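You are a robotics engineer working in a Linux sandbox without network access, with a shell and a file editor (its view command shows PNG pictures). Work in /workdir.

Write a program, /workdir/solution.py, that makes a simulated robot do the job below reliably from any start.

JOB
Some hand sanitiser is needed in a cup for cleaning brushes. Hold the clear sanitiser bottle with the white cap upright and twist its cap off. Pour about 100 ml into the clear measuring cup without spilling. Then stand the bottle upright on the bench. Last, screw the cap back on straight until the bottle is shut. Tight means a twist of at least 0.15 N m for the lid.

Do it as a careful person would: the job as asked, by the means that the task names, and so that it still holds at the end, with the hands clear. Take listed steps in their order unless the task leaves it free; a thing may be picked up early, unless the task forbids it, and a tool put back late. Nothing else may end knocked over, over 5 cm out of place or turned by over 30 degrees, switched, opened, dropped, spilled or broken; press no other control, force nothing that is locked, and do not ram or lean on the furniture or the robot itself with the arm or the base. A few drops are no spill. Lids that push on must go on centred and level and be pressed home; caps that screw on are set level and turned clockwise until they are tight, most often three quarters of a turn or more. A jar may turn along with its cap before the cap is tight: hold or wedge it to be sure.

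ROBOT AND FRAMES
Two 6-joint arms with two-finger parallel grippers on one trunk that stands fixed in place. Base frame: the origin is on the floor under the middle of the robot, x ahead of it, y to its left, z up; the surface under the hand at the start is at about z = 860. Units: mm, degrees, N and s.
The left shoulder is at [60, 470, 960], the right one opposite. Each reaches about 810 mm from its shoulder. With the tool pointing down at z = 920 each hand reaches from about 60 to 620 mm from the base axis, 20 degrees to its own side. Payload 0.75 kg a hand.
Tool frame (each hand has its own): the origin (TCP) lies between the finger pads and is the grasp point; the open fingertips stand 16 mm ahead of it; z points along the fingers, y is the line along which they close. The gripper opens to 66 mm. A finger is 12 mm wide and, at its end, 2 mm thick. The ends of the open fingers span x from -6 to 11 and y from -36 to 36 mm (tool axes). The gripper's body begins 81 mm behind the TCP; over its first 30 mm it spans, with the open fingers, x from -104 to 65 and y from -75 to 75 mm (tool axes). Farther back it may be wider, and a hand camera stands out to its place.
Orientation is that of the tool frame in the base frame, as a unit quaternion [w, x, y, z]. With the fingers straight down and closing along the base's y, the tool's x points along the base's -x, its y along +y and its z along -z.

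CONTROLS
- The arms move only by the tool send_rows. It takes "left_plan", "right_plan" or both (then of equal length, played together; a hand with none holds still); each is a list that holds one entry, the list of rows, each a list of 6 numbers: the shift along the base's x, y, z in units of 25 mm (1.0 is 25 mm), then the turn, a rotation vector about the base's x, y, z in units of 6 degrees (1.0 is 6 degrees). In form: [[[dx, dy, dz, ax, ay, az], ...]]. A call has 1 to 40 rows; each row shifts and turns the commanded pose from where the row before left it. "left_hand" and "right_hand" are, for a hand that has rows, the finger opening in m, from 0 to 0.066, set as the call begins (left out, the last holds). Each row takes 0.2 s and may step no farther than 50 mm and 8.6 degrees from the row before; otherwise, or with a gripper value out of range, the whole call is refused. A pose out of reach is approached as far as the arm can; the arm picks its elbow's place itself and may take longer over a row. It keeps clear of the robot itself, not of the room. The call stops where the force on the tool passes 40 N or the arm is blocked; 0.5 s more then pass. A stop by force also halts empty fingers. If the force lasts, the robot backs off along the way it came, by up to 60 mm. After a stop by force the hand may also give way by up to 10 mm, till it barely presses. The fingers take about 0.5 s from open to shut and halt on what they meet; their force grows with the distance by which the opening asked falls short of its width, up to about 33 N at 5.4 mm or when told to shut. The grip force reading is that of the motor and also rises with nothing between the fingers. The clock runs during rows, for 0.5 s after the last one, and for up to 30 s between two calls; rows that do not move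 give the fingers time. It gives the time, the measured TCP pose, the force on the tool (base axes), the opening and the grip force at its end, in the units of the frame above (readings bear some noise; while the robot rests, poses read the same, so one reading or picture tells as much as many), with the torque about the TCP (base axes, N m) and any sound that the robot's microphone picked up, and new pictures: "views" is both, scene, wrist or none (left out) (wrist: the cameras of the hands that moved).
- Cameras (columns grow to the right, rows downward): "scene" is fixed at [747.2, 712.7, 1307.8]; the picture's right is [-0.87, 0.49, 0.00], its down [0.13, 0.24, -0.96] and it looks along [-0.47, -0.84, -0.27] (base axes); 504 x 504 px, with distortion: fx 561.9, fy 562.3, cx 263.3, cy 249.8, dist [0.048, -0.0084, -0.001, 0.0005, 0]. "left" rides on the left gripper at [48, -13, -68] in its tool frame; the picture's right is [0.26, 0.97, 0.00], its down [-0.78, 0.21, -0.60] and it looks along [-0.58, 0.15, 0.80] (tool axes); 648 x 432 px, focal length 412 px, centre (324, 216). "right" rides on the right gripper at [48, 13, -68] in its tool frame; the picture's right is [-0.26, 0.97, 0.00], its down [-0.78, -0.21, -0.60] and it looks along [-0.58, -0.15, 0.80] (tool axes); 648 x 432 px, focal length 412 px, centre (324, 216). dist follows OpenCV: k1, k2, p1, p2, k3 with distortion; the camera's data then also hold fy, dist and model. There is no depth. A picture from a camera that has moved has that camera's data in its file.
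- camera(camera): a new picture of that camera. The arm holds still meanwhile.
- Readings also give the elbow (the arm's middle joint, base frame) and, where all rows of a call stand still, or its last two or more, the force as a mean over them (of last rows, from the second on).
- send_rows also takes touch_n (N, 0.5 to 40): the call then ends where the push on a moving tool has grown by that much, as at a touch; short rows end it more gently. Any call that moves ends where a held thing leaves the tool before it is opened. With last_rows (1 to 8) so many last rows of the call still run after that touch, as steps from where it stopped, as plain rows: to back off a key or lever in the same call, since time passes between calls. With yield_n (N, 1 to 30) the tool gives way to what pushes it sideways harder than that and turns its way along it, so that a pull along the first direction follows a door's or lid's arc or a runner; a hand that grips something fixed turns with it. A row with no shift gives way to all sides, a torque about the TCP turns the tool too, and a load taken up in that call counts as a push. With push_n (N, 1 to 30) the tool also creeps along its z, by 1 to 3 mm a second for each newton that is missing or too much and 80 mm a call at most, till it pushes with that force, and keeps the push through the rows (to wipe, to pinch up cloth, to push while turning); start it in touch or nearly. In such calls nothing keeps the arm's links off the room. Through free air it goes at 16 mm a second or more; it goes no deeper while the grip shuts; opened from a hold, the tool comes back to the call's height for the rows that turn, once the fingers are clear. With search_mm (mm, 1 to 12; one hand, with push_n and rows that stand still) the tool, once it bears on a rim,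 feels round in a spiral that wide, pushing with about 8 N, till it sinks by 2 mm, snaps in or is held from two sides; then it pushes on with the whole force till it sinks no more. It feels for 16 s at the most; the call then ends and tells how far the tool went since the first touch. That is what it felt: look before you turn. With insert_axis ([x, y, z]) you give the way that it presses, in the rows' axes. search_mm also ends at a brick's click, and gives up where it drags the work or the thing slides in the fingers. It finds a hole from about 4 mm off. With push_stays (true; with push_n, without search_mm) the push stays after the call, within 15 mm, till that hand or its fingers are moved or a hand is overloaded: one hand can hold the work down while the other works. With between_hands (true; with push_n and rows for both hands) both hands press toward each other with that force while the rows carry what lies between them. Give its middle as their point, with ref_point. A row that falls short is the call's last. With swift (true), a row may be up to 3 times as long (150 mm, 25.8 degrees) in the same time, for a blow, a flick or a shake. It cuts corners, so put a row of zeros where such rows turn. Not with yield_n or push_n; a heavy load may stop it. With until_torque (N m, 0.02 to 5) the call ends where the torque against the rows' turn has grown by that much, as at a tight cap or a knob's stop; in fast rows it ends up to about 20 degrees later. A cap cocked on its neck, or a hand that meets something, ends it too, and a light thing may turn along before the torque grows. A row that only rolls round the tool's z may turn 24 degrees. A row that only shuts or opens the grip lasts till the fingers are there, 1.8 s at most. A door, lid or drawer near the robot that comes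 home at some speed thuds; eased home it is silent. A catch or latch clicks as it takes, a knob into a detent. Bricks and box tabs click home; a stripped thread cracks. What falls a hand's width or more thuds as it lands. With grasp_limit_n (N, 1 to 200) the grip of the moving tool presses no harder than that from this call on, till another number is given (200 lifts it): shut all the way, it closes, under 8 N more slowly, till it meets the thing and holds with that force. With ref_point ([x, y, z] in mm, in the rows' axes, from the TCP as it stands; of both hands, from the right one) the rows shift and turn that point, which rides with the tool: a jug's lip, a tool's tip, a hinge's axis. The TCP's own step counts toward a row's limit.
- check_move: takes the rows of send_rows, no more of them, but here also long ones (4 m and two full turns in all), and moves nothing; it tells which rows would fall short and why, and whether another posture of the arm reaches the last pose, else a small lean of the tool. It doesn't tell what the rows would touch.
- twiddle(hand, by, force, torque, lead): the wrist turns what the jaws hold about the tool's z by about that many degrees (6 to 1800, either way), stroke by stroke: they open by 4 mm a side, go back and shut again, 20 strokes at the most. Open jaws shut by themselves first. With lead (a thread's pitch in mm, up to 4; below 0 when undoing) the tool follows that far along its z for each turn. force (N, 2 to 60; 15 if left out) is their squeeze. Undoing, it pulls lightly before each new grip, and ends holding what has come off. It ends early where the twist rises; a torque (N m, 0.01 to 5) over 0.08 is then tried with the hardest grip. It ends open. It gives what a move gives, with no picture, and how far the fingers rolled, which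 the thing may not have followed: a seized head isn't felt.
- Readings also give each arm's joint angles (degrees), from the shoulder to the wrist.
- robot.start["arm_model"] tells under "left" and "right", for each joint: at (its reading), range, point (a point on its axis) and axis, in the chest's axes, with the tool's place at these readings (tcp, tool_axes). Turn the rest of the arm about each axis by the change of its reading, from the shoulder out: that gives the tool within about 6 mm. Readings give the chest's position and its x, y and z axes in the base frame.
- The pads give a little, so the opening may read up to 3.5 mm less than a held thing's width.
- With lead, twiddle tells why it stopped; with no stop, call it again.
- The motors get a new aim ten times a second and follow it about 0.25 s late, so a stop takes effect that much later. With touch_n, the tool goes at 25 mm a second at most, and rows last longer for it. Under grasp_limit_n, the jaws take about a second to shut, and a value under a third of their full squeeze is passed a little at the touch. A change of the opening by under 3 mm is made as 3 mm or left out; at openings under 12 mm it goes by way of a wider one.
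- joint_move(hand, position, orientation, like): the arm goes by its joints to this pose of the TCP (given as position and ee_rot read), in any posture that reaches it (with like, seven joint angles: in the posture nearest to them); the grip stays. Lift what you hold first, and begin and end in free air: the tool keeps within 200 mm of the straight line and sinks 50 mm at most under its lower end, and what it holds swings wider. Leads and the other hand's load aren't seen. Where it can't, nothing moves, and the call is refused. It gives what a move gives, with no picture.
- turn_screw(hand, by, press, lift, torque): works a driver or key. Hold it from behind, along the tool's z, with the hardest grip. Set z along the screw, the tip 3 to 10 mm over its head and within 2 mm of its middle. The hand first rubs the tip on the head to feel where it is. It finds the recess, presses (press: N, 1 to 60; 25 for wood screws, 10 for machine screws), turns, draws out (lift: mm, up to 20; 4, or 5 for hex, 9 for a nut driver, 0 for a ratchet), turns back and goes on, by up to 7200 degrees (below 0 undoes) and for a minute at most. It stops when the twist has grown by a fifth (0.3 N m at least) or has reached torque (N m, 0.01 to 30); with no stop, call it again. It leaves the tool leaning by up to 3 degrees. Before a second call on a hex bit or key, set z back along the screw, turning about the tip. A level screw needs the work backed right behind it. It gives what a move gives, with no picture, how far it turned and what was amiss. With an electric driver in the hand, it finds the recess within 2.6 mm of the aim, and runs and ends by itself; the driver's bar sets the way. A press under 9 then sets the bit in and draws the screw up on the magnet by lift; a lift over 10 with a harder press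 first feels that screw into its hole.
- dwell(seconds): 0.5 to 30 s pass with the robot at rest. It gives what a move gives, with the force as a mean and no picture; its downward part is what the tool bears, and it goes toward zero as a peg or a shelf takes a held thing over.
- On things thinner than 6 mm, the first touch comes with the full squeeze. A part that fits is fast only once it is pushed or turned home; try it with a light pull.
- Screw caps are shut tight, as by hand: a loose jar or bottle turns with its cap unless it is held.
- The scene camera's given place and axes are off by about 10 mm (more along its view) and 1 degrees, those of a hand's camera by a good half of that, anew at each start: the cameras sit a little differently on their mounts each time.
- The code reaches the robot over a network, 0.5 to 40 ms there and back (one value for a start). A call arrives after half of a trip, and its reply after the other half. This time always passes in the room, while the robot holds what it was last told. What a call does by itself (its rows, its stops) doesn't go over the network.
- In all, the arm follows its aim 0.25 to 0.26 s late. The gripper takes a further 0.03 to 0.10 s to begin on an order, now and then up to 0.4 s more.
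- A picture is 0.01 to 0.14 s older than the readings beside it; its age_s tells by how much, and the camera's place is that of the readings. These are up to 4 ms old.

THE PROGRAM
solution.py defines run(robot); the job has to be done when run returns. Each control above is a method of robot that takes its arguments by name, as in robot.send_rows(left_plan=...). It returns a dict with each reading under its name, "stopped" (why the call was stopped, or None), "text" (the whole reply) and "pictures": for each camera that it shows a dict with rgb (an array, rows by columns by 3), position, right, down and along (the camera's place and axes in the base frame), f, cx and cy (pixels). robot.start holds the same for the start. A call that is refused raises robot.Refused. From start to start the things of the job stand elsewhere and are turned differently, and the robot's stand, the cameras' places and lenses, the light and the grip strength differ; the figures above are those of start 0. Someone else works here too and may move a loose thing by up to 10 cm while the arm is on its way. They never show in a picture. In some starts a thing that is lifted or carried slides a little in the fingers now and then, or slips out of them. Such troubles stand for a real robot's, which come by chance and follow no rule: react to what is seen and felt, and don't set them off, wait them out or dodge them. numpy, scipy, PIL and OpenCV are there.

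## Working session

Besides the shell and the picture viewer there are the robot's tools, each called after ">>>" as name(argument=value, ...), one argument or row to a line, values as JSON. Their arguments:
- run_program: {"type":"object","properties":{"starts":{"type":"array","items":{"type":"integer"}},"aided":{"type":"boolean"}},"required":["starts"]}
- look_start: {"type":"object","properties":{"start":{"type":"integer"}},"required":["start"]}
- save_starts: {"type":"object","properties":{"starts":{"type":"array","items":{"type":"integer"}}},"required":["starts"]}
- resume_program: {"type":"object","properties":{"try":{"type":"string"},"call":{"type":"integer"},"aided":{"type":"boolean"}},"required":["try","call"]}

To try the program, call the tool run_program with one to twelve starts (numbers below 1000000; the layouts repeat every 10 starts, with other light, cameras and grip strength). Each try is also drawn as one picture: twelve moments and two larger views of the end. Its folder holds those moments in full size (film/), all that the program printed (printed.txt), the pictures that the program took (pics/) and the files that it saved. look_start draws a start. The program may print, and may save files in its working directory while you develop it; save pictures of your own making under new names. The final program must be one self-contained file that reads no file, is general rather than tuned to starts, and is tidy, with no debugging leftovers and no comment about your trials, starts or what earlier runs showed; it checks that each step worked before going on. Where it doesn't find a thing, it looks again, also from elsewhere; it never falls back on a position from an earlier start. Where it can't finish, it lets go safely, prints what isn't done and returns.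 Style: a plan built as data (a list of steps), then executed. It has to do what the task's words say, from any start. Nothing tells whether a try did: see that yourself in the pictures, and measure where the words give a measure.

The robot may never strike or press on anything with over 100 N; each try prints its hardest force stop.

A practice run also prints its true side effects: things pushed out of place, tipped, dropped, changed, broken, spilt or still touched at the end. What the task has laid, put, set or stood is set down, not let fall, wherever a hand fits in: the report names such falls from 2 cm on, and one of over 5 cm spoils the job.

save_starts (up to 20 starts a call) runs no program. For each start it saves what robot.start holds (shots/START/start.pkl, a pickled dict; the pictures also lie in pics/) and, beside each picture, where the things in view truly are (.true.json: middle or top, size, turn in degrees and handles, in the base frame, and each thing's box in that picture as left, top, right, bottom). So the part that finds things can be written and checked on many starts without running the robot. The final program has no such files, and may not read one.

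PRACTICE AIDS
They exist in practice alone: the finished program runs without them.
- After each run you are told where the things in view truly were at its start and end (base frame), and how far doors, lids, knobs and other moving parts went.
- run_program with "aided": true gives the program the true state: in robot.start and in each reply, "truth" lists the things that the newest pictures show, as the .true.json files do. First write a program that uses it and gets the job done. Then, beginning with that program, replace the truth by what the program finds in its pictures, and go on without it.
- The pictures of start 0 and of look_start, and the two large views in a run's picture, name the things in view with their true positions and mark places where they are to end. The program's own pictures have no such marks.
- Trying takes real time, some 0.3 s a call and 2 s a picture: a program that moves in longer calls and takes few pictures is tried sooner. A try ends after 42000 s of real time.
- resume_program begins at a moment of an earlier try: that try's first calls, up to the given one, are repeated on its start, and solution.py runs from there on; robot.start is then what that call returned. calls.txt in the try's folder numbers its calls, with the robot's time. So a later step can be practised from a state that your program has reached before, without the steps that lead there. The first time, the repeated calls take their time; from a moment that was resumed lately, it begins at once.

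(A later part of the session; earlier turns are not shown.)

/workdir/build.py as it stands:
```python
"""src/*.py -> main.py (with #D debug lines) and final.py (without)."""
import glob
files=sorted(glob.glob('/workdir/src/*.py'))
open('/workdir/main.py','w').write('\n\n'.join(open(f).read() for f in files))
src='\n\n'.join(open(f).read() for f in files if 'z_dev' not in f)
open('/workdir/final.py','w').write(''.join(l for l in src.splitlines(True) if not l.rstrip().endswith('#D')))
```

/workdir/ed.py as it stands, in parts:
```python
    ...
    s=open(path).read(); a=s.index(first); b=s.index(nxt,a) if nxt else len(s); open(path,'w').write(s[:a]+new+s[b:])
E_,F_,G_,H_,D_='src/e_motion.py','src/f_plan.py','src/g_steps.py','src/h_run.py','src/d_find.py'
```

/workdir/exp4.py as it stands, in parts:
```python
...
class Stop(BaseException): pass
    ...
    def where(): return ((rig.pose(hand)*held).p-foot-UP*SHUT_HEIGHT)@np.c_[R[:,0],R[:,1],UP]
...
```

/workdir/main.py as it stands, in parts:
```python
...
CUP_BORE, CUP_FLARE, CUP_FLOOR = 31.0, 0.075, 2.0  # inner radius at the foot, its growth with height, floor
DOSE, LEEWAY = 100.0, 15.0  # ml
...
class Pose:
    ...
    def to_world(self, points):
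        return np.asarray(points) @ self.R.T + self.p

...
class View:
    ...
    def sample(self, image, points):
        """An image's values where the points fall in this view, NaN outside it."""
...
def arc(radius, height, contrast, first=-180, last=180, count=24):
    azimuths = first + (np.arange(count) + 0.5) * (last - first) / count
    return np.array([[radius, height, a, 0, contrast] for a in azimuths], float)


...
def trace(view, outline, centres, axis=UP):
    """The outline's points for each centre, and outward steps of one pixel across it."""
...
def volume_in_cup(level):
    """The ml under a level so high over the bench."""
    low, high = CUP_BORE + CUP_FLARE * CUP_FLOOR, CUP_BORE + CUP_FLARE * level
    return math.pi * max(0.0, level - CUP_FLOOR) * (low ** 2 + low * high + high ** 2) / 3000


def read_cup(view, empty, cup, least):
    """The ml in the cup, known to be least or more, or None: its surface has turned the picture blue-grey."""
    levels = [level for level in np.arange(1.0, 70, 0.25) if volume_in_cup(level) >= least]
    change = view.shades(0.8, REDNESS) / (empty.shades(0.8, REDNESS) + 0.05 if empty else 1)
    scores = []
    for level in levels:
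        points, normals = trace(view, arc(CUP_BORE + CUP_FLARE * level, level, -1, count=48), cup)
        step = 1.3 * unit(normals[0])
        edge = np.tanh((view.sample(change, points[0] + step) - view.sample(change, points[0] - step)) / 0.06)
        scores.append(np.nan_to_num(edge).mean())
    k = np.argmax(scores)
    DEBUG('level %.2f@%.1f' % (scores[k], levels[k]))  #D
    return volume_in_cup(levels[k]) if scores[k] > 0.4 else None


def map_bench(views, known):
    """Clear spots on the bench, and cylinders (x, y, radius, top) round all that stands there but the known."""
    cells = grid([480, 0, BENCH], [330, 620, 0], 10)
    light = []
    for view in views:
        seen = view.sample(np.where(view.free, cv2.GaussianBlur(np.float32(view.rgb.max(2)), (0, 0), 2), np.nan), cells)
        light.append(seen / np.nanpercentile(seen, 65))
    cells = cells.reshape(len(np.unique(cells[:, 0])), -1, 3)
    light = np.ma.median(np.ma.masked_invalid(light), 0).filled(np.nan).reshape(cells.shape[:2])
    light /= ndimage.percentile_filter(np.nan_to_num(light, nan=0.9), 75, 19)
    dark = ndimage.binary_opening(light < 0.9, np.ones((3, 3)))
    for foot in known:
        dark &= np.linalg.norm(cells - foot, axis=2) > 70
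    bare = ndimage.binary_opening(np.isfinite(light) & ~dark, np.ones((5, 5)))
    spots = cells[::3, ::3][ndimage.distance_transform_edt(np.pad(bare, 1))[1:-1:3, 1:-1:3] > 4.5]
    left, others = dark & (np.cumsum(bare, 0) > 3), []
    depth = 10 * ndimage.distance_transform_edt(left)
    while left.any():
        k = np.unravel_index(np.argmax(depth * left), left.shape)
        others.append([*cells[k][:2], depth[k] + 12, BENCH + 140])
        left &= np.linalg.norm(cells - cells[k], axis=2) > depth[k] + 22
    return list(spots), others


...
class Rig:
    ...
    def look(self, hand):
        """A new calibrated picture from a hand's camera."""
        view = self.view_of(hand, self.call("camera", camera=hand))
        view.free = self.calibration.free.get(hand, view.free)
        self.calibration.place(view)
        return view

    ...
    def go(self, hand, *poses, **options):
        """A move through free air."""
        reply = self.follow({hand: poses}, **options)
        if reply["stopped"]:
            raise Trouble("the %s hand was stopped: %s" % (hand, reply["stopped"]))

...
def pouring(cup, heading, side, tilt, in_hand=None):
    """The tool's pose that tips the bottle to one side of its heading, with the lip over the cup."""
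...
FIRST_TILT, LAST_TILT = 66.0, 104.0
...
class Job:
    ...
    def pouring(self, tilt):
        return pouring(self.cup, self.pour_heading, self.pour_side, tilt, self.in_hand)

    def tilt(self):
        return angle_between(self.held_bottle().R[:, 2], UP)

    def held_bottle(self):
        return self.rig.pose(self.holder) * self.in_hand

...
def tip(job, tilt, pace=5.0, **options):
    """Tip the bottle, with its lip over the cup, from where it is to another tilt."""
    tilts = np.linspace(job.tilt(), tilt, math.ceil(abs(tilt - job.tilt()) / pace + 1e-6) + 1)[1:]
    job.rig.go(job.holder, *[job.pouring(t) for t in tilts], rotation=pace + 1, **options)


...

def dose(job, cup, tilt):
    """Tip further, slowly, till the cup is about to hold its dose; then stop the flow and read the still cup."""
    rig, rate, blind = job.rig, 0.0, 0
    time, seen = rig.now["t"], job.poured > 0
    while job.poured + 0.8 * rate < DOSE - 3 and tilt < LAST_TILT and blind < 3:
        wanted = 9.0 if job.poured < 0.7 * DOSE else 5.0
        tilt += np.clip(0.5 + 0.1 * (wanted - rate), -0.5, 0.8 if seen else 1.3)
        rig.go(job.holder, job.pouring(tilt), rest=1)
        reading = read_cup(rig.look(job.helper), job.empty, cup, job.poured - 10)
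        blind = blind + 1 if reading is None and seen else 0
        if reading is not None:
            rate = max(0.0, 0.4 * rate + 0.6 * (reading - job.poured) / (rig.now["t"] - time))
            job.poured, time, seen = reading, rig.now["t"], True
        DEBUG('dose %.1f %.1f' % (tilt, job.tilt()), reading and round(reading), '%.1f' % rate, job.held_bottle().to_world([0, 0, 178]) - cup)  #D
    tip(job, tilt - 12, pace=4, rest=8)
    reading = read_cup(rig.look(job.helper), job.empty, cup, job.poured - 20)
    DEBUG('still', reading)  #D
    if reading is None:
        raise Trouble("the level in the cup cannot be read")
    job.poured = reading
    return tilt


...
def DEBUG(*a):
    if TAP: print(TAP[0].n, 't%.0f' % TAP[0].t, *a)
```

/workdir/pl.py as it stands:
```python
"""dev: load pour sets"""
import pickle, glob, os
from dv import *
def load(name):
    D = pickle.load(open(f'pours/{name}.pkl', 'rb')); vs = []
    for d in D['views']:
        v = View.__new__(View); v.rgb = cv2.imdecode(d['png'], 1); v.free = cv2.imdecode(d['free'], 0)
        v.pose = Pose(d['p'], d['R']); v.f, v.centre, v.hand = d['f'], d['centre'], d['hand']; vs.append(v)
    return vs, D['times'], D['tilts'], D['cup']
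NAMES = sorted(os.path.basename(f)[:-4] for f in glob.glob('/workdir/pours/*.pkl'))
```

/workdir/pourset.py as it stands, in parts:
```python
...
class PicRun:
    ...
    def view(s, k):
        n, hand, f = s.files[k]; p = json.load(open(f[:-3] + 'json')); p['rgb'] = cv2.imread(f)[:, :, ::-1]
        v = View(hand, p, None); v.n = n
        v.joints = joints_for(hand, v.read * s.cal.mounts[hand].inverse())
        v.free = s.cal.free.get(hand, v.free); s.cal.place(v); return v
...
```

```bash
cd /workdir && cat > t49.py <<'EOF'
from pl import *
import sys
def blueness(view, points):
    rgb = cv2.GaussianBlur(np.float32(view.rgb), (0, 0), 0.8) + 8
    return view.sample(np.where(view.free, np.log(rgb[..., 2] / rgb[..., 0]), np.nan), points)
def read(view, empty, cup, least):
    levels = np.arange(-10, 70, 0.5)
    far_wall = np.concatenate([arc(CUP_BORE + CUP_FLARE * z, z, 0, 120, 240, 32) for z in levels])
    points = trace(view, far_wall, cup)[0].reshape(len(levels), -1, 3)
    change = blueness(view, points) - (blueness(empty, points) if empty else 0)
    wet = np.nan_to_num(np.clip((change - np.nanmedian(change[levels > 45])) / 0.06, 0, 1)).mean(1)
    scores = np.convolve(wet, np.r_[np.full(20, -0.05), np.full(20, 0.05)], "valid")
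    volumes = np.array([volume_in_cup(z) for z in levels[20:-19]])
    k = np.argmax(scores * (volumes >= least))
    return volumes[k], scores[k]
if __name__=='__main__':
  import time
  for name in NAMES:
    vs,T,tilts,cup=load(name)
    for e in (vs[0],None):
        s=[]; t=time.process_time()
        for v in vs[1:]:
            l,d=read(v,e,cup,0); s.append('%d(%d)'%(l,d*100) if d>0.15 else '.')
        print(name if e else ' '*11,' '.join(s))
  print((time.process_time()-t)/len(vs))
EOF
python3 t49.py
```

```text
010_start20 . . . . . . . . . . . . . . . 4(39) 15(63) 29(81) 39(79) 47(71) 52(73) 57(75) 77(72) 80(73) 87(74) 89(77) 96(82) 99(83) 105(85) 108(87)
            . . . . . . . . . . . . . . . 4(46) 15(66) 28(78) 39(74) 45(62) 52(64) 58(66) 77(78) 82(79) 87(83) 89(85) 96(84) 99(84) 103(84) 108(85)
010_start21 . . . . . . . . . . . . . . 9(59) 24(56) 36(80) 52(68) 68(78) 82(82) 92(79) 105(77)
            139(24) 139(23) 141(23) 139(23) 141(23) 141(24) 141(24) 141(24) 141(24) 141(23) 141(24) 141(24) 141(23) 143(21) 9(52) 28(54) 36(79) 52(71) 68(77) 80(74) 92(61) 107(55)
010_start22 . . . . . . . . . . . . . . . . 0(15) 12(54) 20(79) 37(84) 50(83) 62(82) 74(79) 86(76) 96(86)
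            . . . . . . . . . . . . . . . 0(16) 0(20) 10(53) 20(74) 37(80) 50(79) 62(81) 74(81) 86(74) 94(83)
010_start23 . . . . . . . . . . . . . . 0(22) 7(49) 26(78) 37(81) 58(82) 74(83) 82(82) 92(77) 98(88)
            . . . . . . . . . . . . . . 0(32) 7(56) 26(80) 37(81) 58(83) 74(83) 82(84) 92(79) 96(90)
010_start24 . . . . . . . . . . . . . . . 0(35) 6(63) 24(74) 36(71) 58(70) 70(66) 82(69) 89(68) 94(70) 99(73) 107(73) 108(75)
            . . . . . . . . . . . . . . . 1(41) 7(64) 24(70) 36(62) 60(69) 72(76) 82(82) 87(79) 92(80) 98(82) 103(78) 107(80)
010_start25 . . . . . . . . . . . . . 0(39) 0(56) 12(59) 29(69) 49(72) 57(78) 72(67) 86(63) 89(73) 92(71) 96(83)
            . . . . . . . . . . . . . 0(29) 0(41) 10(52) 28(67) 47(68) 55(77) 70(64) 84(62) 87(70) 91(70) 96(82)
010_start26 . . . . . . . . . . . . . . . 0(32) 13(65) 20(68) 20(75) 31(65) 49(71) 49(58) 62(69) 67(66) 75(75) 86(76) 87(72) 98(62) 105(84)
            . . . . . . . . . . . . . . 0(15) 0(44) 12(68) 20(66) 20(70) 34(61) 49(69) 55(57) 63(66) 70(64) 77(75) 87(76) 89(74) 96(63) 105(80)
010_start27 . . . . 190(15) 190(15) 190(16) 190(17) 190(17) 190(17) 190(18) 190(18) 190(17) 190(18) . 9(31) 13(51) 24(71) 39(75) 57(83) 70(82) 77(76) 92(77) 101(82)
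            167(16) 169(16) 169(16) 169(16) 169(16) 169(15) 171(15) 171(15) 171(15) 173(15) 173(15) 171(15) 173(15) . . 7(36) 12(50) 23(65) 39(71) 57(70) 70(62) 75(58) 94(62) 103(67)
010_start28 . . . . . . . . . . . . . . 3(16) 0(41) 9(65) 24(75) 28(78) 44(77) 52(71) 65(68) 62(71) 70(75) 74(76) 74(77) 86(69) 98(62) 96(62) 107(77)
            . . . . . . . . . . . . . . . 0(25) 7(57) 23(73) 28(76) 44(78) 52(72) 65(70) 60(74) 68(77) 74(77) 72(80) 84(69) 98(67) 94(64) 105(80)
011_start25 . . . . . . . . . . . . . 0(39) 0(56) 12(59) 29(69) 49(72) 57(78) 72(67) 86(63) 89(73) 92(71) 96(83)
            . . . . . . . . . . . . . 0(29) 0(41) 10(52) 28(67) 47(68) 55(77) 70(64) 84(62) 87(70) 91(70) 96(82)
012_start21 . . . . . . . . . . . . . . 3(62) 20(73) 31(78) 49(70) 63(81) 80(80) 86(79) 98(80) 107(77)
            137(22) 137(22) 137(23) 137(23) 139(23) 139(23) 139(23) 139(22) 139(23) 139(22) 139(22) 141(21) 139(19) 139(19) 3(55) 23(67) 32(74) 49(71) 63(82) 79(72) 84(66) 96(53) 110(56)
012_start22 . . . . . . . . . . . . . . . . 7(34) 13(60) 21(72) 36(82) 42(76) 45(73) 47(81) 62(79) 67(79) 75(80) 91(79) 99(83)
            . . . . . . . . . . . . . . . . 6(35) 12(59) 21(70) 36(79) 42(72) 45(68) 47(76) 62(76) 67(77) 75(79) 91(78) 98(80)
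012_start23 . . . . . . . . . . . . . . 10(21) 6(49) 23(77) 36(80) 52(75) 60(52) 67(75) 70(75) 79(77) 86(79) 91(68) 98(85)
            . . . . . . . . . . . . . 0(19) 0(27) 4(53) 23(78) 36(81) 52(76) 60(52) 67(76) 70(78) 79(78) 84(81) 91(69) 98(87)
012_start24 . . . . . . . . . . . . . . . 6(53) 3(56) 24(68) 39(66) 60(73) 72(70) 87(70) 96(71) 94(72) 99(76)
            . . . . . . . . . . . . . . . 4(57) 6(61) 24(66) 39(58) 62(71) 74(77) 87(82) 92(81) 92(81) 96(81)
012_start25 . . . . . . . . . . . . . 4(39) 3(52) 10(50) 28(58) 37(69) 45(59) 50(67) 45(68) 58(68) 70(53) 72(70) 92(66) 96(65) 101(78)
            . . . . . . . . . . . . . 1(20) 0(37) 0(38) 13(40) 29(50) 36(43) 44(50) 40(46) 52(48) 57(39) 68(43) 87(48) 0(45) 98(58)
012_start29 . . . . . . . . . . . 0(30) 6(25) 4(43) 7(50) 21(65) 37(72) 40(78) 42(78) 47(71) 47(72) 63(76) 75(75) 80(80) 82(76) 96(71) 101(83)
            . . . . . . . . . . . . 6(15) 0(23) 4(28) 12(39) 34(55) 36(46) 37(51) 40(41) 42(54) 58(54) 72(49) 75(52) 77(50) 91(45) 98(51)
012_start31 . . . . . . . . . . . . . . 3(46) 13(75) 24(71) 44(81) 62(76) 75(84) 84(76) 99(84)
            141(26) 141(25) 141(26) 141(25) 141(26) 141(25) 141(25) 141(25) 141(25) 141(26) 141(26) 141(25) 141(25) 141(28) 1(38) 13(71) 24(68) 44(82) 62(80) 74(83) 82(69) 99(60)
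012_start32 . . . . . . . . . . . . . . . . 15(57) 18(59) 37(80) 53(82) 65(85) 80(82) 89(81) 96(85)
            . . . . . . . . . . . . . . . 15(19) 15(67) 18(66) 37(80) 52(80) 63(81) 80(81) 87(80) 96(83)
013_start40 . . . . . . . . . . . . . 6(45) 18(63) 32(84) 45(85) 58(52) 57(56) 65(88) 79(79) 80(69) 84(79) 89(74) 98(89)
            . . . . . . . . . . . . . 6(39) 18(56) 32(82) 45(85) 58(49) 55(54) 63(87) 77(78) 79(68) 84(77) 89(72) 98(88)
014_start41 . . . . . . . . . . . . . . . 1(63) 15(48) 28(79) 37(83) 49(82) 58(84) 65(85) 70(85) 82(80) 94(76) 107(75) 114(61) 124(58)
            135(36) 135(36) 135(36) 135(36) 135(36) 135(36) 135(37) 135(36) 135(36) 135(36) 135(36) 135(36) 137(37) 135(34) 137(31) 1(59) 16(45) 28(77) 37(79) 49(78) 58(78) 65(79) 68(75) 79(58) 92(38) 126(53) 130(60) 130(72)
014_start42 . . . . . . . . . . . . . . 4(40) 13(61) 26(84) 44(71) 53(86) 65(80) 77(83) 82(78) 94(80) 103(81)
            . . . . . . . . . . . . . . 3(41) 13(61) 26(85) 44(71) 53(86) 65(80) 77(83) 82(80) 94(84) 103(86)
014_start45 . . . . . . . . . . . . . . 0(21) 6(40) 13(59) 29(70) 40(81) 49(68) 50(76) 55(85) 67(86) 74(85) 79(85) 82(83) 91(83) 92(86)
            . . . . . . . . . . . . . . 0(20) 7(38) 13(57) 29(73) 39(79) 50(66) 52(75) 55(84) 67(86) 74(86) 79(86) 82(85) 91(84) 92(87)
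014_start46 . . . . . . . . . . . 0(19) . 0(54) 10(60) 31(83) 42(81) 52(83) 65(85) 80(77) 82(73) 91(84) 99(87)
            . . . . . . . . . . . 0(19) . 0(57) 12(60) 31(78) 42(77) 53(81) 67(83) 80(77) 82(74) 91(84) 99(86)
0.005037992333333315
```

```bash
cd /workdir && cp -r src bak/src_014 && cat > e1.py <<'EOF'
import re
def swap(path, start, end, new):
    s = open(path).read(); a = s.index(start); b = s.index(end, a); open(path, 'w').write(s[:a] + new + s[b:])
swap('src/d_find.py', 'def read_cup(', 'def map_bench(', '''def blueness(view, points):
    rgb = cv2.GaussianBlur(np.float32(view.rgb), (0, 0), 0.8) + 8
    return view.sample(np.where(view.free, np.log(rgb[..., 2] / rgb[..., 0]), np.nan), points)


def read_cup(view, empty, cup, least):
    """The ml in the cup, known to be least or more, or None: up to its level, dark or glaring, the cup is bluer."""
    levels = np.arange(-10, 70, 0.5)
    far_wall = np.concatenate([arc(CUP_BORE + CUP_FLARE * level, level, 0, 120, 240, 32) for level in levels])
    points = trace(view, far_wall, cup)[0].reshape(len(levels), -1, 3)
    change = blueness(view, points) - (blueness(empty, points) if empty else 0)
    wet = np.nan_to_num(np.clip((change - np.nanmedian(change[levels > 45])) / 0.06, 0, 1)).mean(1)
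    volumes = np.array([volume_in_cup(level) for level in levels[19:-20]])
    scores = np.convolve(wet, np.repeat([-0.05, 0.05], 20), "valid") * (volumes >= least)
    DEBUG('level %.2f@%.1f' % (scores.max(), volumes[np.argmax(scores)]))  #D
    return volumes[np.argmax(scores)] if scores.max() > 0.4 else None


''')
swap('src/g_steps.py', 'def dose(', '    tip(job, tilt - 12', '''def dose(job, cup, tilt):
    """Tip further, slowly, till the cup is about to hold its dose; then stop the flow and read the still cup."""
    rig, rate = job.rig, 0.0
    while job.poured + 0.7 * rate < DOSE - 2 and tilt < LAST_TILT:
        wanted, time = 9.0 if job.poured < 0.6 * DOSE else 5.0, rig.now["t"]
        tilt += np.clip(0.5 + 0.1 * (wanted - rate), -0.5, 0.8 if job.poured else 1.3)
        rig.go(job.holder, job.pouring(tilt), rest=1)
        reading = read_cup(rig.look(job.helper), job.empty, cup, job.poured - 15)
        DEBUG('dose %.1f %.1f' % (tilt, job.tilt()), reading and round(reading), '%.1f' % rate, job.held_bottle().to_world([0, 0, 178]) - cup)  #D
        if reading is not None:
            rate = max(0.0, 0.4 * rate + 0.6 * (reading - job.poured) / (rig.now["t"] - time))
            job.poured = reading
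        elif job.poured > 0.2 * DOSE:
            break
''')
EOF
python3 e1.py && python3 build.py && cat > t50.py <<'EOF'
from pl import *
import main
for name in NAMES:
    vs,T,tilts,cup=load(name); s=[]; p=0
    for v in vs[1:]:
        r=main.read_cup(v,vs[0],cup,p-15); p=p if r is None else r; s.append('.' if r is None else '%d'%r)
    print(name,' '.join(s))
EOF
python3 t50.py; cat allfake.sh; sed -n 1,140p fake.py | cut -c1-260
```

```text
010_start20 . . . . . . . . . . . . . . . . 13 28 37 45 50 55 75 79 86 87 94 98 103 107
010_start21 . . . . . . . . . . . . . . 7 23 34 50 67 80 91 103
010_start22 . . . . . . . . . . . . . . . . . 10 18 36 49 60 72 84 94
010_start23 . . . . . . . . . . . . . . . 6 24 36 57 72 80 91 96
010_start24 . . . . . . . . . . . . . . . . 4 23 34 57 68 80 87 92 98 105 107
010_start25 . . . . . . . . . . . . . . 0 10 28 47 55 70 84 87 91 94
010_start26 . . . . . . . . . . . . . . . . 12 18 18 29 47 47 60 65 74 84 86 96 103
010_start27 . . . . . . . . . . . . . . . . 12 23 37 55 68 75 91 99
010_start28 . . . . . . . . . . . . . . . 0 7 23 26 42 50 63 60 68 72 72 84 96 94 105
011_start25 . . . . . . . . . . . . . . 0 10 28 47 55 70 84 87 91 94
012_start21 . . . . . . . . . . . . . . 1 18 29 47 62 79 84 96 105
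012_start22 . . . . . . . . . . . . . . . . . 12 20 34 40 44 45 60 65 74 89 98
012_start23 . . . . . . . . . . . . . . . 4 21 34 50 58 65 68 77 84 89 96
012_start24 . . . . . . . . . . . . . . . 4 1 23 37 58 70 86 94 92 98
012_start25 . . . . . . . . . . . . . . 1 9 26 36 44 49 44 57 68 70 91 94 99
012_start29 . . . . . . . . . . . . . 3 6 20 36 39 40 45 45 62 74 79 80 94 99
012_start31 . . . . . . . . . . . . . . 1 12 23 42 60 74 82 98
012_start32 . . . . . . . . . . . . . . . . 13 16 36 52 63 79 87 94
013_start40 . . . . . . . . . . . . . 4 16 31 44 57 55 63 77 79 82 87 96
014_start41 . . . . . . . . . . . . . . . 0 13 26 36 47 57 63 68 80 92 105 112 123
014_start42 . . . . . . . . . . . . . . 3 12 24 42 52 63 75 80 92 101
014_start45 . . . . . . . . . . . . . . . 4 12 28 39 47 49 53 65 72 77 80 89 91
014_start46 . . . . . . . . . . . . . 0 9 29 40 50 63 79 80 89 98
#!/bin/bash
# allfake.sh events...
for e in "$@"; do for i in 0 1 2 3 4 5 6 7 8 9; do echo $i$e; done; done | OMP_NUM_THREADS=1 xargs -P 2 -I{} sh -c 'python3 fake.py {} > /tmp/fk_{}.txt 2>&1'
for e in "$@"; do for i in 0 1 2 3 4 5 6 7 8 9; do f=/tmp/fk_$i$e.txt; if grep -qE "Not done|!!|Traceback" $f; then echo "--- $i$e"; uniq -c $f | grep -v "cup reads" | cut -c1-200; else echo -n "$i$e ok($(grep -c Trying $f)) "; fi; done; echo; done
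"""Kinematic stand-in for the robot, with perception replaced by truth: tests planner + step logic."""
import sys,time,pickle,traceback
import harness,main
from main import *
START=harness.unpack(harness.read('008_start10')[0][2])
class Ref(Exception): pass
class Fake:
    Refused=Ref
    def __init__(s,lay,events=()):
        s.b0,s.cup,s.spots,s.others,*_=pickle.load(open(f'runs/008_start1{lay}/map.pkl','rb'))
        s.bottle=Pose(s.b0); s.cap=Pose(s.b0+UP*181); s.screw=0.0; s.on=True; s.vol=0.0; s.t=0.0; s.n=0; s.pics=0; s.events=list(events); s.flow=0; s.slip=0
        s.q={}; s.gap={'left':66.,'right':66.}; s.held={}; s.worst={}
        for h in SIDE:
            q,k=START[h+'_joint angles'],SIDE[h]; s.q[h]=np.array([k*q[0],q[1],q[3],k*q[4],q[5],k*q[6]],float)
        s.aim={h:forward(h,s.q[h]+SAG) for h in SIDE}
        s.mount={h:forward(h,s.q[h]).inverse()*View(h,START['pictures'][h],None).read for h in SIDE}
        s.start=s.reply(); s.start['pictures']={h:s.pic(h) for h in SIDE}
    def tool(s,h): return forward(h,s.q[h])
    def pic(s,h):
        c=s.tool(h)*s.mount[h]; return dict(rgb=np.zeros((432,648,3),np.uint8),f=412.,cx=324,cy=216,position=c.p,right=c.R[:,0],down=c.R[:,1],along=c.R[:,2])
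    def reply(s,stopped=None):
        r=dict(t=s.t,stopped=stopped,text='',pictures={})
        for h in SIDE:
            T=s.tool(h); x,y,z,w=Rotation.from_matrix(T.R).as_quat(); q,k=s.q[h],SIDE[h]
            r.update({h+'_position':T.p,h+'_ee_rot':[w,x,y,z],h+'_finger_gap':s.gap[h],h+'_joint angles':[k*q[0],q[1],0,q[2],k*q[3],q[4],k*q[5]],h+'_wrist_force':[0,0,0],h+'_wrist_torque':0})
        return r
    def tick(s,dt):
        s.t+=dt
        for h,(what,rel) in s.held.items():
            if what=='bottle':
                s.bottle=s.tool(h)*rel
                if s.slip>0 and s.bottle.p[2]>BENCH:
                    d=min(s.slip,(s.bottle.p[2]-BENCH)/max(0.3,s.bottle.R[2,2])); s.slip-=d; rel=rel*Pose(-UP*d); s.held[h]=(what,rel); s.bottle=s.tool(h)*rel
                    if rel.p[0]>145: s.gap[h]=22; s.slip=0; s.held[h]=(what,Pose([154,0,0],rel.R))
                if s.on and not any(w=='cap' for w,_ in s.held.values()): s.cap=s.bottle*Pose(UP*(181+4.5*min(1,s.screw/270)))
            else:
                new=s.tool(h)*rel
                if s.on:
                    s.screw+=turn_of(new.R@s.cap.R.T)[2]
                    if s.screw>=270 and new.p[2]>s.bottle.p[2]+192: s.on=False
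                elif np.linalg.norm(new.p-s.bottle.to_world(UP*185.5))<3: s.on=True; s.screw=270
                s.cap=new
        tilt=angle_between(s.bottle.R[:,2],UP)
        if not s.on:
            head=max(0,(tilt-82)*14-s.vol); s.flow+=(head/2.4-s.flow)*min(1,dt/0.5); s.vol+=s.flow*dt
        for e in list(s.events):
            if e(s): s.events.remove(e)
        B={h:arm_balls(h,s.q[h],s.held.get(h,[0])[0]=='bottle') for h in SIDE}
        for k,v in (('things',min(room_to_things(B[h],[cup_at(s.cup),*s.others]) for h in SIDE)),('arms',room_between(B['left'],B['right'])),('bench',min((B[h][:,2]-B[h][:,3]).min()-BENCH for h in SIDE)),
            ('bottle',min([room_to_things(B[h][8:],[bottle_at(s.bottle.p)]) for h in SIDE if s.bottle.p[2]<870],default=999))):
            if v<s.worst.get(k,(999,))[0]: s.worst[k]=(round(v),s.n)
    def camera(s,camera): s.n+=1; s.pics+=1; s.tick(0.15); return {'pictures':{camera:s.pic(camera)},'text':''}
    def joint_move(s,hand,position,orientation,like):
        s.n+=1; k=SIDE[hand]; q=np.array([k*like[0],like[1],like[3],k*like[4],like[5],k*like[6]]); a=s.q[hand]
        for x in np.linspace(a,q-SAG-np.sign(q-a)*DEAD_BAND/2,15): s.q[hand]=x; s.tick(0.2)
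        s.aim[hand]=forward(hand,q); return s.reply()
    def grip(s,h,to):
        T=s.tool(h)
        if to>0:
            s.gap[h]=to; what=s.held.pop(h,[0])[0]
            if what=='bottle':
                s.slip=0
                if s.bottle.p[2]>BENCH+7 or s.bottle.R[2,2]<0.99: print('  !! bottle let go',s.n,s.bottle.p,s.bottle.R[:,2])
                s.bottle=Pose(on_bench(s.bottle.p),align(s.bottle.R[:,2],UP)@s.bottle.R)
            return
        b=T.to_local(s.bottle.to_world(UP*100)); c=T.to_local(s.cap.p)
        if np.abs(b[1:]).max()<8: s.gap[h]=51; s.held[h]=('bottle',T.inverse()*s.bottle)
        elif np.linalg.norm(c)<12: s.gap[h]=26; s.held[h]=('cap',T.inverse()*s.cap)
        else: s.gap[h]=0
    def send_rows(s,push_n=None,insert_axis=None,until_torque=None,search_mm=None,**kw):
        s.n+=1; plans={h:kw[h+'_plan'][0] for h in SIDE if h+'_plan' in kw}; n=len(list(plans.values())[0]); assert 1<=n<=40 and all(len(p)==n for p in plans.values())
        for h in SIDE:
            if h+'_hand' in kw: s.grip(h,kw[h+'_hand']*1000)
        q0={h:s.q[h].copy() for h in SIDE}
        for k in range(n):
            for h,rows in plans.items():
                st=np.array(rows[k])*[25,25,25,6,6,6]; a=np.linalg.norm(st[3:])
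                if np.linalg.norm(st[:3])>50 or a>(24 if a and abs(st[3:]@s.aim[h].R[:,2])/a>0.999 else 8.6): raise Ref('row too long %s'%st)
                what=s.held.get(h,[0])[0]
                if insert_axis:
                    d=insert_axis[2]*3
                    if what=='bottle': d=max(d,BENCH-s.bottle.p[2])
                    if what=='cap':
                        floor=s.bottle.p[2]+181+4.5*min(1,s.screw/270) if math.dist(s.cap.p[:2],s.bottle.p[:2])<20 else BENCH+16
                        d=max(d,floor-s.cap.p[2]) if not(s.on and s.screw<270) else floor-s.cap.p[2]
                    st[2]+=d
                elif push_n and what=='cap': st[2]=s.bottle.p[2]+181+4.5*min(1,s.screw/270)-s.cap.p[2]
                if until_torque and s.on and s.screw<=0: s.aim[h]=s.tool(h); s.tick(0.7); return s.reply('the torque grew by the amount asked')
                if push_n: s.aim[h]=forward(h,s.q[h]+SAG)
                s.aim[h]=s.aim[h].stepped(st); q=joints_for(h,s.aim[h],s.q[h])
                if joint_room(q)<0 or np.abs(q-SAG-s.q[h]).max()>40 or abs(q[4])<8: print('  !! joints',s.n,h,q,s.q[h])
                s.q[h]=np.clip(s.q[h],q-SAG-DEAD_BAND/2,q-SAG+DEAD_BAND/2)
                if what:
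                    T=s.tool(h); z=(T*s.held[h][1]).p[2]
                    floor=BENCH if what=='bottle' else s.bottle.p[2]+181+4.5*np.clip(s.screw/270,0,1)+(0 if s.on or math.dist(s.cap.p[:2],s.bottle.p[:2])<2.5 else 8) if math.dist(s.cap.p[:2],s.bottle.p[:2])<20 else BENCH+16
                    if z<floor or what=='cap' and s.on and s.screw<270: s.q[h]=joints_for(h,T.shifted(UP*(floor-z)),s.q[h])
            s.tick(0.2)
        if push_n: s.aim[h]=forward(h,s.q[h]+SAG+np.sign(s.q[h]-q0[h])*(np.abs(s.q[h]-q0[h])>0.2)*DEAD_BAND/2)
        s.tick(0.5); return s.reply()
def patch(F):
    def inview(v,p): x,y=v.project(p); return 0<x<648 and 0<y<432 and v.pose.to_local(p)[2]>0
    def locate(views,look,near,half,rise=3.0):
        if look is CUP: p,m=F.cup,F.cup+UP*50
        elif look is CAP_TOP: p=m=F.cap.p
        else:
            p,m=F.bottle.p,F.bottle.to_world(UP*170)
            if F.on and look is RING_FROM_ABOVE or not F.on and (look is SHUT_BOTTLE or look is CAP_FROM_BELOW): return None
        return p.copy() if (np.abs(p-near)<=np.r_[np.broadcast_to(half,2),rise+6]).all() and any(inview(v,m) for v in views) else None
    main.locate=locate
    main.bottle_in_hand=lambda v,tool,before: tool.inverse()*F.bottle if v.hand in F.held else None
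    main.cap_in_hand=lambda v,tool: (tool.inverse()*Pose(F.cap.p,tool.R@about_y(180)) if v.hand in F.held else None)
    main.read_cup=lambda *a: F.vol if F.vol>12 else None
    main.map_bench=lambda v,k:(F.spots,F.others)
    Calibration.add=lambda s,v:None; Calibration.solve=lambda s:1000
def go(lay,events=(),verbose=False):
    F=Fake(lay,events); patch(F); main.TAP[:]=[F] if verbose else []; t=time.process_time()
    try: main.run(F)
    except Exception: traceback.print_exc()
    print(lay,'t %.0f calls %d pics %d cpu %.0f'%(F.t,F.n,F.pics,time.process_time()-t),'vol %.0f on %s screw %.0f'%(F.vol,F.on,F.screw),F.bottle.p,{k:v if verbose else v[0] for k,v in F.worst.items()})
def holds(s,w): return any(x==w for x,_ in s.held.values())
def tilt(s): return angle_between(s.bottle.R[:,2],UP)
def slip(when,mm):
    def e(s):
        if holds(s,'bottle') and when(s): s.slip=mm; return True
    return e
def drop_cap(when,onneck=False):
    def e(s):
        if holds(s,'cap') and when(s):
            h=[h for h in s.held if s.held[h][0]=='cap'][0]; s.held.pop(h); s.gap[h]=0
            if onneck: s.cap=Pose(s.bottle.p+UP*185.5); s.on=True; s.screw=270
            else: s.cap=Pose(min(s.spots,key=lambda p:np.linalg.norm(p-s.bottle.p-[-20,90*SIDE[h]*-1,0]))+UP*16)
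            return True
    return e
def move(what,when):
    def e(s):
        if when(s):
            p={'cup':s.cup,'bottle':s.bottle.p,'cap':s.cap.p}[what]; others=[x for x in (s.cup,s.bottle.p,s.cap.p) if x is not p]
            c=[q for q in s.spots if 60<math.dist(q[:2],p[:2])<100 and min(math.dist(q[:2],o[:2]) for o in others if math.dist(o[:2],p[:2])>5)>110 and q[0]>300]
            if not c: print('   no place'); return True
            q=c[np.random.RandomState(s.n+int(p[0])).randint(len(c))]
```

```bash
cd /workdir && sed -n 140,200p fake.py | cut -c1-220; time ./allfake.sh "" a b c d e f g 2>&1 | tail -60
```

```text
            q=c[np.random.RandomState(s.n+int(p[0])).randint(len(c))]
            if what=='cup': s.cup=q.copy()
            if what=='bottle': s.bottle=Pose(q); s.cap=Pose(q+UP*181)
            if what=='cap': s.cap=Pose(q+UP*16)
            return True
    return e
EV={'a':lambda:slip(lambda s:s.bottle.p[2]>865,22),'b':lambda:slip(lambda s:not s.on and s.bottle.p[2]>865,500),'c':lambda:slip(lambda s:tilt(s)>15,500),'d':lambda:slip(lambda s:tilt(s)>40,20),
 'e':lambda:slip(lambda s:s.vol>80 and tilt(s)<10,500),'f':lambda:drop_cap(lambda s:not s.on and s.cap.p[2]>1080),'g':lambda:drop_cap(lambda s:s.vol>80 and s.cap.p[2]>1050),'h':lambda:drop_cap(lambda s:s.vol>80 and math.
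 'i':lambda:move('bottle',lambda s:s.n>20),'j':lambda:move('bottle',lambda s:s.n>25),'k':lambda:move('cup',lambda s:s.n>25),'l':lambda:move('cup',lambda s:not s.on and s.bottle.p[2]>870),'m':lambda:move('cap',lambda s:s.
if __name__=='__main__':
    for a in sys.argv[1:] or '0123456789':
        print(a,end=': '); go(int(a[0]),[EV[c]() for c in a if c in EV],verbose='v' in a)
Still running in the background as job /tmp/bash_jobs.1000/f664eceaf68e (pid 2577).
```

```bash
tail -n +14 /tmp/bash_jobs.1000/f664eceaf68e/stdout; cat /tmp/bash_jobs.1000/f664eceaf68e/stderr; cat /tmp/fk_[0-9].txt | cut -c1-200
```

```text
      1 7 t 298 calls 255 pics 81 cpu 42 vol 97 on False screw 320 [300.  70. 860.] {'things': 2, 'arms': 22, 'bench': -5, 'bottle': -28}
--- 8f
      1 8f: Trying to lay the cap down: the cap is not where it was.
      1 Trying to screw the cap on: there is no clear way to the cap.
     11 Trying to screw the cap on: neither hand has a clear way with the bottle.
      1 Not done: screw the cap on.
      1 8 t 300 calls 260 pics 84 cpu 35 vol 97 on False screw 320 [299.9 -80.  860. ] {'things': 2, 'arms': 22, 'bench': -5, 'bottle': -28}
--- 9f
      1 9f: Trying to lay the cap down: the cap is not where it was.
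      1 Trying to screw the cap on: there is no clear way to the cap.
     11 Trying to screw the cap on: neither hand has a clear way with the bottle.
      1 Not done: screw the cap on.
      1 9 t 294 calls 253 pics 80 cpu 50 vol 97 on False screw 320 [270. -50. 860.] {'things': 2, 'arms': 22, 'bench': -5, 'bottle': -28}

--- 0g
      1 0g: Trying to screw the cap on: the cap is not seen in the fingers.
      1 Trying to screw the cap on: the cap is not where it was.
      1 Trying to screw the cap on: there is no clear way to the cap.
      9 Trying to screw the cap on: neither hand has a clear way with the bottle.
      1 Not done: screw the cap on.
      1 0 t 303 calls 262 pics 87 cpu 41 vol 96 on False screw 320 [299.9  70.  860. ] {'things': 2, 'arms': 22, 'bench': -5, 'bottle': -28}
1g ok(3) 2g ok(3) --- 3g
      1 3g:   !! joints 175 left [ 173.5  -71.7  134.9    3.4  131.2 -165.3] [ -6.8 -68.6 136.8  -2.8 102.7  11.9]
      2   !! joints 175 left [ 173.5  -71.7  134.9    3.4  131.2 -165.3] [ 173.3  -69.9  135.8    3.4  131.  -165.2]
      1 Trying to screw the cap on: the cap is not seen in the fingers.
      1 Trying to screw the cap on: the cap is not where it was.
      1 Trying to screw the cap on: there is no clear way to the cap.
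      9 Trying to screw the cap on: neither hand has a clear way with the bottle.
      1 Not done: screw the cap on.
      1 3 t 298 calls 257 pics 84 cpu 29 vol 97 on False screw 280 [360. 130. 860.] {'things': 2, 'arms': 22, 'bench': -5, 'bottle': -28}
4g ok(3) --- 5g
      1 5g: Trying to screw the cap on: the cap is not seen in the fingers.
      1 Trying to screw the cap on: the cap is not where it was.
      1 Trying to screw the cap on: there is no clear way to the cap.
      9 Trying to screw the cap on: neither hand has a clear way with the bottle.
      1 Not done: screw the cap on.
      1 5 t 299 calls 258 pics 84 cpu 39 vol 97 on False screw 320 [300.  70. 860.] {'things': 2, 'arms': 22, 'bench': -5, 'bottle': -28}
6g ok(3) --- 7g
      1 7g: Trying to screw the cap on: the cap is not seen in the fingers.
      1 Trying to screw the cap on: the cap is not where it was.
      1 Trying to screw the cap on: there is no clear way to the cap.
      9 Trying to screw the cap on: neither hand has a clear way with the bottle.
      1 Not done: screw the cap on.
      1 7 t 303 calls 263 pics 87 cpu 36 vol 97 on False screw 320 [300.  70. 860.] {'things': 2, 'arms': 22, 'bench': -5, 'bottle': -28}
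--- 8g
      1 8g: Trying to screw the cap on: the cap is not seen in the fingers.
      1 Trying to screw the cap on: the cap is not where it was.
      1 Trying to screw the cap on: there is no clear way to the cap.
      9 Trying to screw the cap on: neither hand has a clear way with the bottle.
      1 Not done: screw the cap on.
      1 8 t 306 calls 267 pics 90 cpu 32 vol 97 on False screw 320 [299.9 -80.  860. ] {'things': 2, 'arms': 22, 'bench': -5, 'bottle': -28}
--- 9g
      1 9g: Trying to screw the cap on: the cap is not seen in the fingers.
      1 Trying to screw the cap on: the cap is not where it was.
      1 Trying to screw the cap on: there is no clear way to the cap.
      9 Trying to screw the cap on: neither hand has a clear way with the bottle.
      1 Not done: screw the cap on.
      1 9 t 298 calls 260 pics 86 cpu 38 vol 97 on False screw 320 [270. -50. 860.] {'things': 2, 'arms': 22, 'bench': -5, 'bottle': -28}


real	9m47.865s
user	19m8.104s
sys	0m3.980s
0: The cup reads 96 ml of the 100 wanted.
All steps are done.
0 t 214 calls 207 pics 84 cpu 11 vol 96 on True screw -2 [299.9  70.  860. ] {'things': 2, 'arms': 21, 'bench': -5, 'bottle': -28}
1: The cup reads 97 ml of the 100 wanted.
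All steps are done.
1 t 215 calls 211 pics 86 cpu 9 vol 97 on True screw -2 [330. 100. 860.] {'things': 2, 'arms': 21, 'bench': -5, 'bottle': -28}
2: The cup reads 97 ml of the 100 wanted.
All steps are done.
2 t 212 calls 208 pics 84 cpu 12 vol 97 on True screw -2 [330. 100. 860.] {'things': 2, 'arms': 21, 'bench': -5, 'bottle': -28}
3:   !! joints 175 left [ 173.5  -71.7  134.9    3.4  131.2 -165.3] [ -6.8 -68.6 136.8  -2.8 102.7  11.9]
  !! joints 175 left [ 173.5  -71.7  134.9    3.4  131.2 -165.3] [ 173.3  -69.9  135.8    3.4  131.  -165.2]
  !! joints 175 left [ 173.5  -71.7  134.9    3.4  131.2 -165.3] [ 173.3  -69.9  135.8    3.4  131.  -165.2]
The cup reads 97 ml of the 100 wanted.
All steps are done.
3 t 210 calls 202 pics 81 cpu 9 vol 97 on True screw -2 [360. 130. 860.] {'things': 2, 'arms': 21, 'bench': -5, 'bottle': -28}
4: The cup reads 97 ml of the 100 wanted.
All steps are done.
4 t 194 calls 183 pics 73 cpu 9 vol 97 on True screw -2 [ 360. -110.  860.] {'things': 1, 'arms': 21, 'bench': -5, 'bottle': -28}
5: The cup reads 97 ml of the 100 wanted.
All steps are done.
5 t 210 calls 203 pics 81 cpu 12 vol 97 on True screw -2 [300.  70. 860.] {'things': 2, 'arms': 21, 'bench': -5, 'bottle': -28}
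6: The cup reads 96 ml of the 100 wanted.
All steps are done.
6 t 219 calls 216 pics 89 cpu 6 vol 96 on True screw -2 [300. -80. 860.] {'things': 2, 'arms': 21, 'bench': -5, 'bottle': -28}
7: The cup reads 97 ml of the 100 wanted.
All steps are done.
7 t 215 calls 208 pics 84 cpu 12 vol 97 on True screw -2 [300.  70. 860.] {'things': 2, 'arms': 21, 'bench': -5, 'bottle': -28}
8: The cup reads 97 ml of the 100 wanted.
All steps are done.
8 t 217 calls 212 pics 87 cpu 6 vol 97 on True screw -2 [299.9 -80.  860. ] {'things': 2, 'arms': 21, 'bench': -5, 'bottle': -28}
9: The cup reads 97 ml of the 100 wanted.
All steps are done.
9 t 209 calls 205 pics 83 cpu 8 vol 97 on True screw -2 [270. -50. 860.] {'things': 2, 'arms': 21, 'bench': -5, 'bottle': -28}
```

```bash
cd /workdir && cat ed.py; grep -n "DEBUG" src/f_plan.py src/g_steps.py src/h_run.py | cut -c1-170; cat rnd.py; sed -n 146,148p fake.py | cut -c200-700
```

```text
def sub(path, old, new, count=1):
    s=open(path).read(); assert s.count(old)>=1,(path,old); open(path,'w').write(s.replace(old,new,count))
def cut(path, first, nxt, new):
    s=open(path).read(); a=s.index(first); b=s.index(nxt,a) if nxt else len(s); open(path,'w').write(s[:a]+new+s[b:])
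E_,F_,G_,H_,D_='src/e_motion.py','src/f_plan.py','src/g_steps.py','src/h_run.py','src/d_find.py'
src/g_steps.py:156:    DEBUG('cal', rig.calibration.errors, rig.calibration.lift)  #D
src/g_steps.py:170:    DEBUG('hands', job.holder, job.spot, job.heading, job.relay)  #D
src/g_steps.py:337:    DEBUG('lifted', rig.pose(hand).p[2] - rig.pose(job.holder).p[2] - apart)  #D
src/g_steps.py:381:        DEBUG('pour', job.pour_heading, job.pour_side, pose.p, pose.R[:, 2] * 100)  #D
src/g_steps.py:427:        DEBUG('dose %.1f %.1f' % (tilt, job.tilt()), reading and round(reading), '%.1f' % rate, job.held_bottle().to_world([0, 0, 178]) - cup)  #D
src/g_steps.py:435:    DEBUG('still', reading)  #D
src/g_steps.py:498:    DEBUG('seat', (rig.pose(hand) * held).p - foot - UP * SHUT_HEIGHT)  #D
src/g_steps.py:516:        DEBUG('screw', before, rig.joints(hand)[5], rig.pose(hand).p, rig.now[hand + '_wrist_torque'], rig.now[job.holder + '_wrist_torque'])  #D
src/h_run.py:35:        DEBUG('STEP', step.name)  #D
"""rnd.py first last: random layouts in the fake"""
import sys,io,contextlib,fake,main
from main import *
init=fake.Fake.__init__
for seed in range(int(sys.argv[1]),int(sys.argv[2])):
    rs=np.random.RandomState(seed); info={}
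    def new(s,lay,events=()):
        init(s,lay,events)
        while True:
            b=np.r_[rs.uniform([320,-290],[600,90]),BENCH]; c=np.r_[rs.uniform([290,-140],[610,310]),BENCH]
            if 110<math.dist(b,c)<560 and min(math.dist(o[:2],p[:2])-o[2] for o in s.others for p in (b,c))>(70 if c[1]<120 else 130): break
        s.b0,s.cup,s.bottle,s.cap=b,c,Pose(b),Pose(b+UP*181); info.update(b=b[:2].round(),c=c[:2].round())
    fake.Fake.__init__=new
    o=io.StringIO()
    with contextlib.redirect_stdout(o): fake.go(seed%10)
    t=o.getvalue(); L=t.strip().split('\n'); w=eval(L[-1][L[-1].index('{'):])
    if 'All steps' not in t or int(L[-1].split()[2])>245 or 'Trying' in t or '!!' in t or w['things']<0 or w['arms']<15: print(seed,info,' / '.join(dict.fromkeys(l for l in L if 'cup reads' not in l))[:420],flush=True)
print('done')

 s:s.vol>80 and math.dist(s.cap.p[:2],s.bottle.p[:2])<5 and s.cap.p[2]<1065,True),
ove('cap',lambda s:s.vol>80),'n':lambda:slip(lambda s:tilt(s)>35,500)}
```

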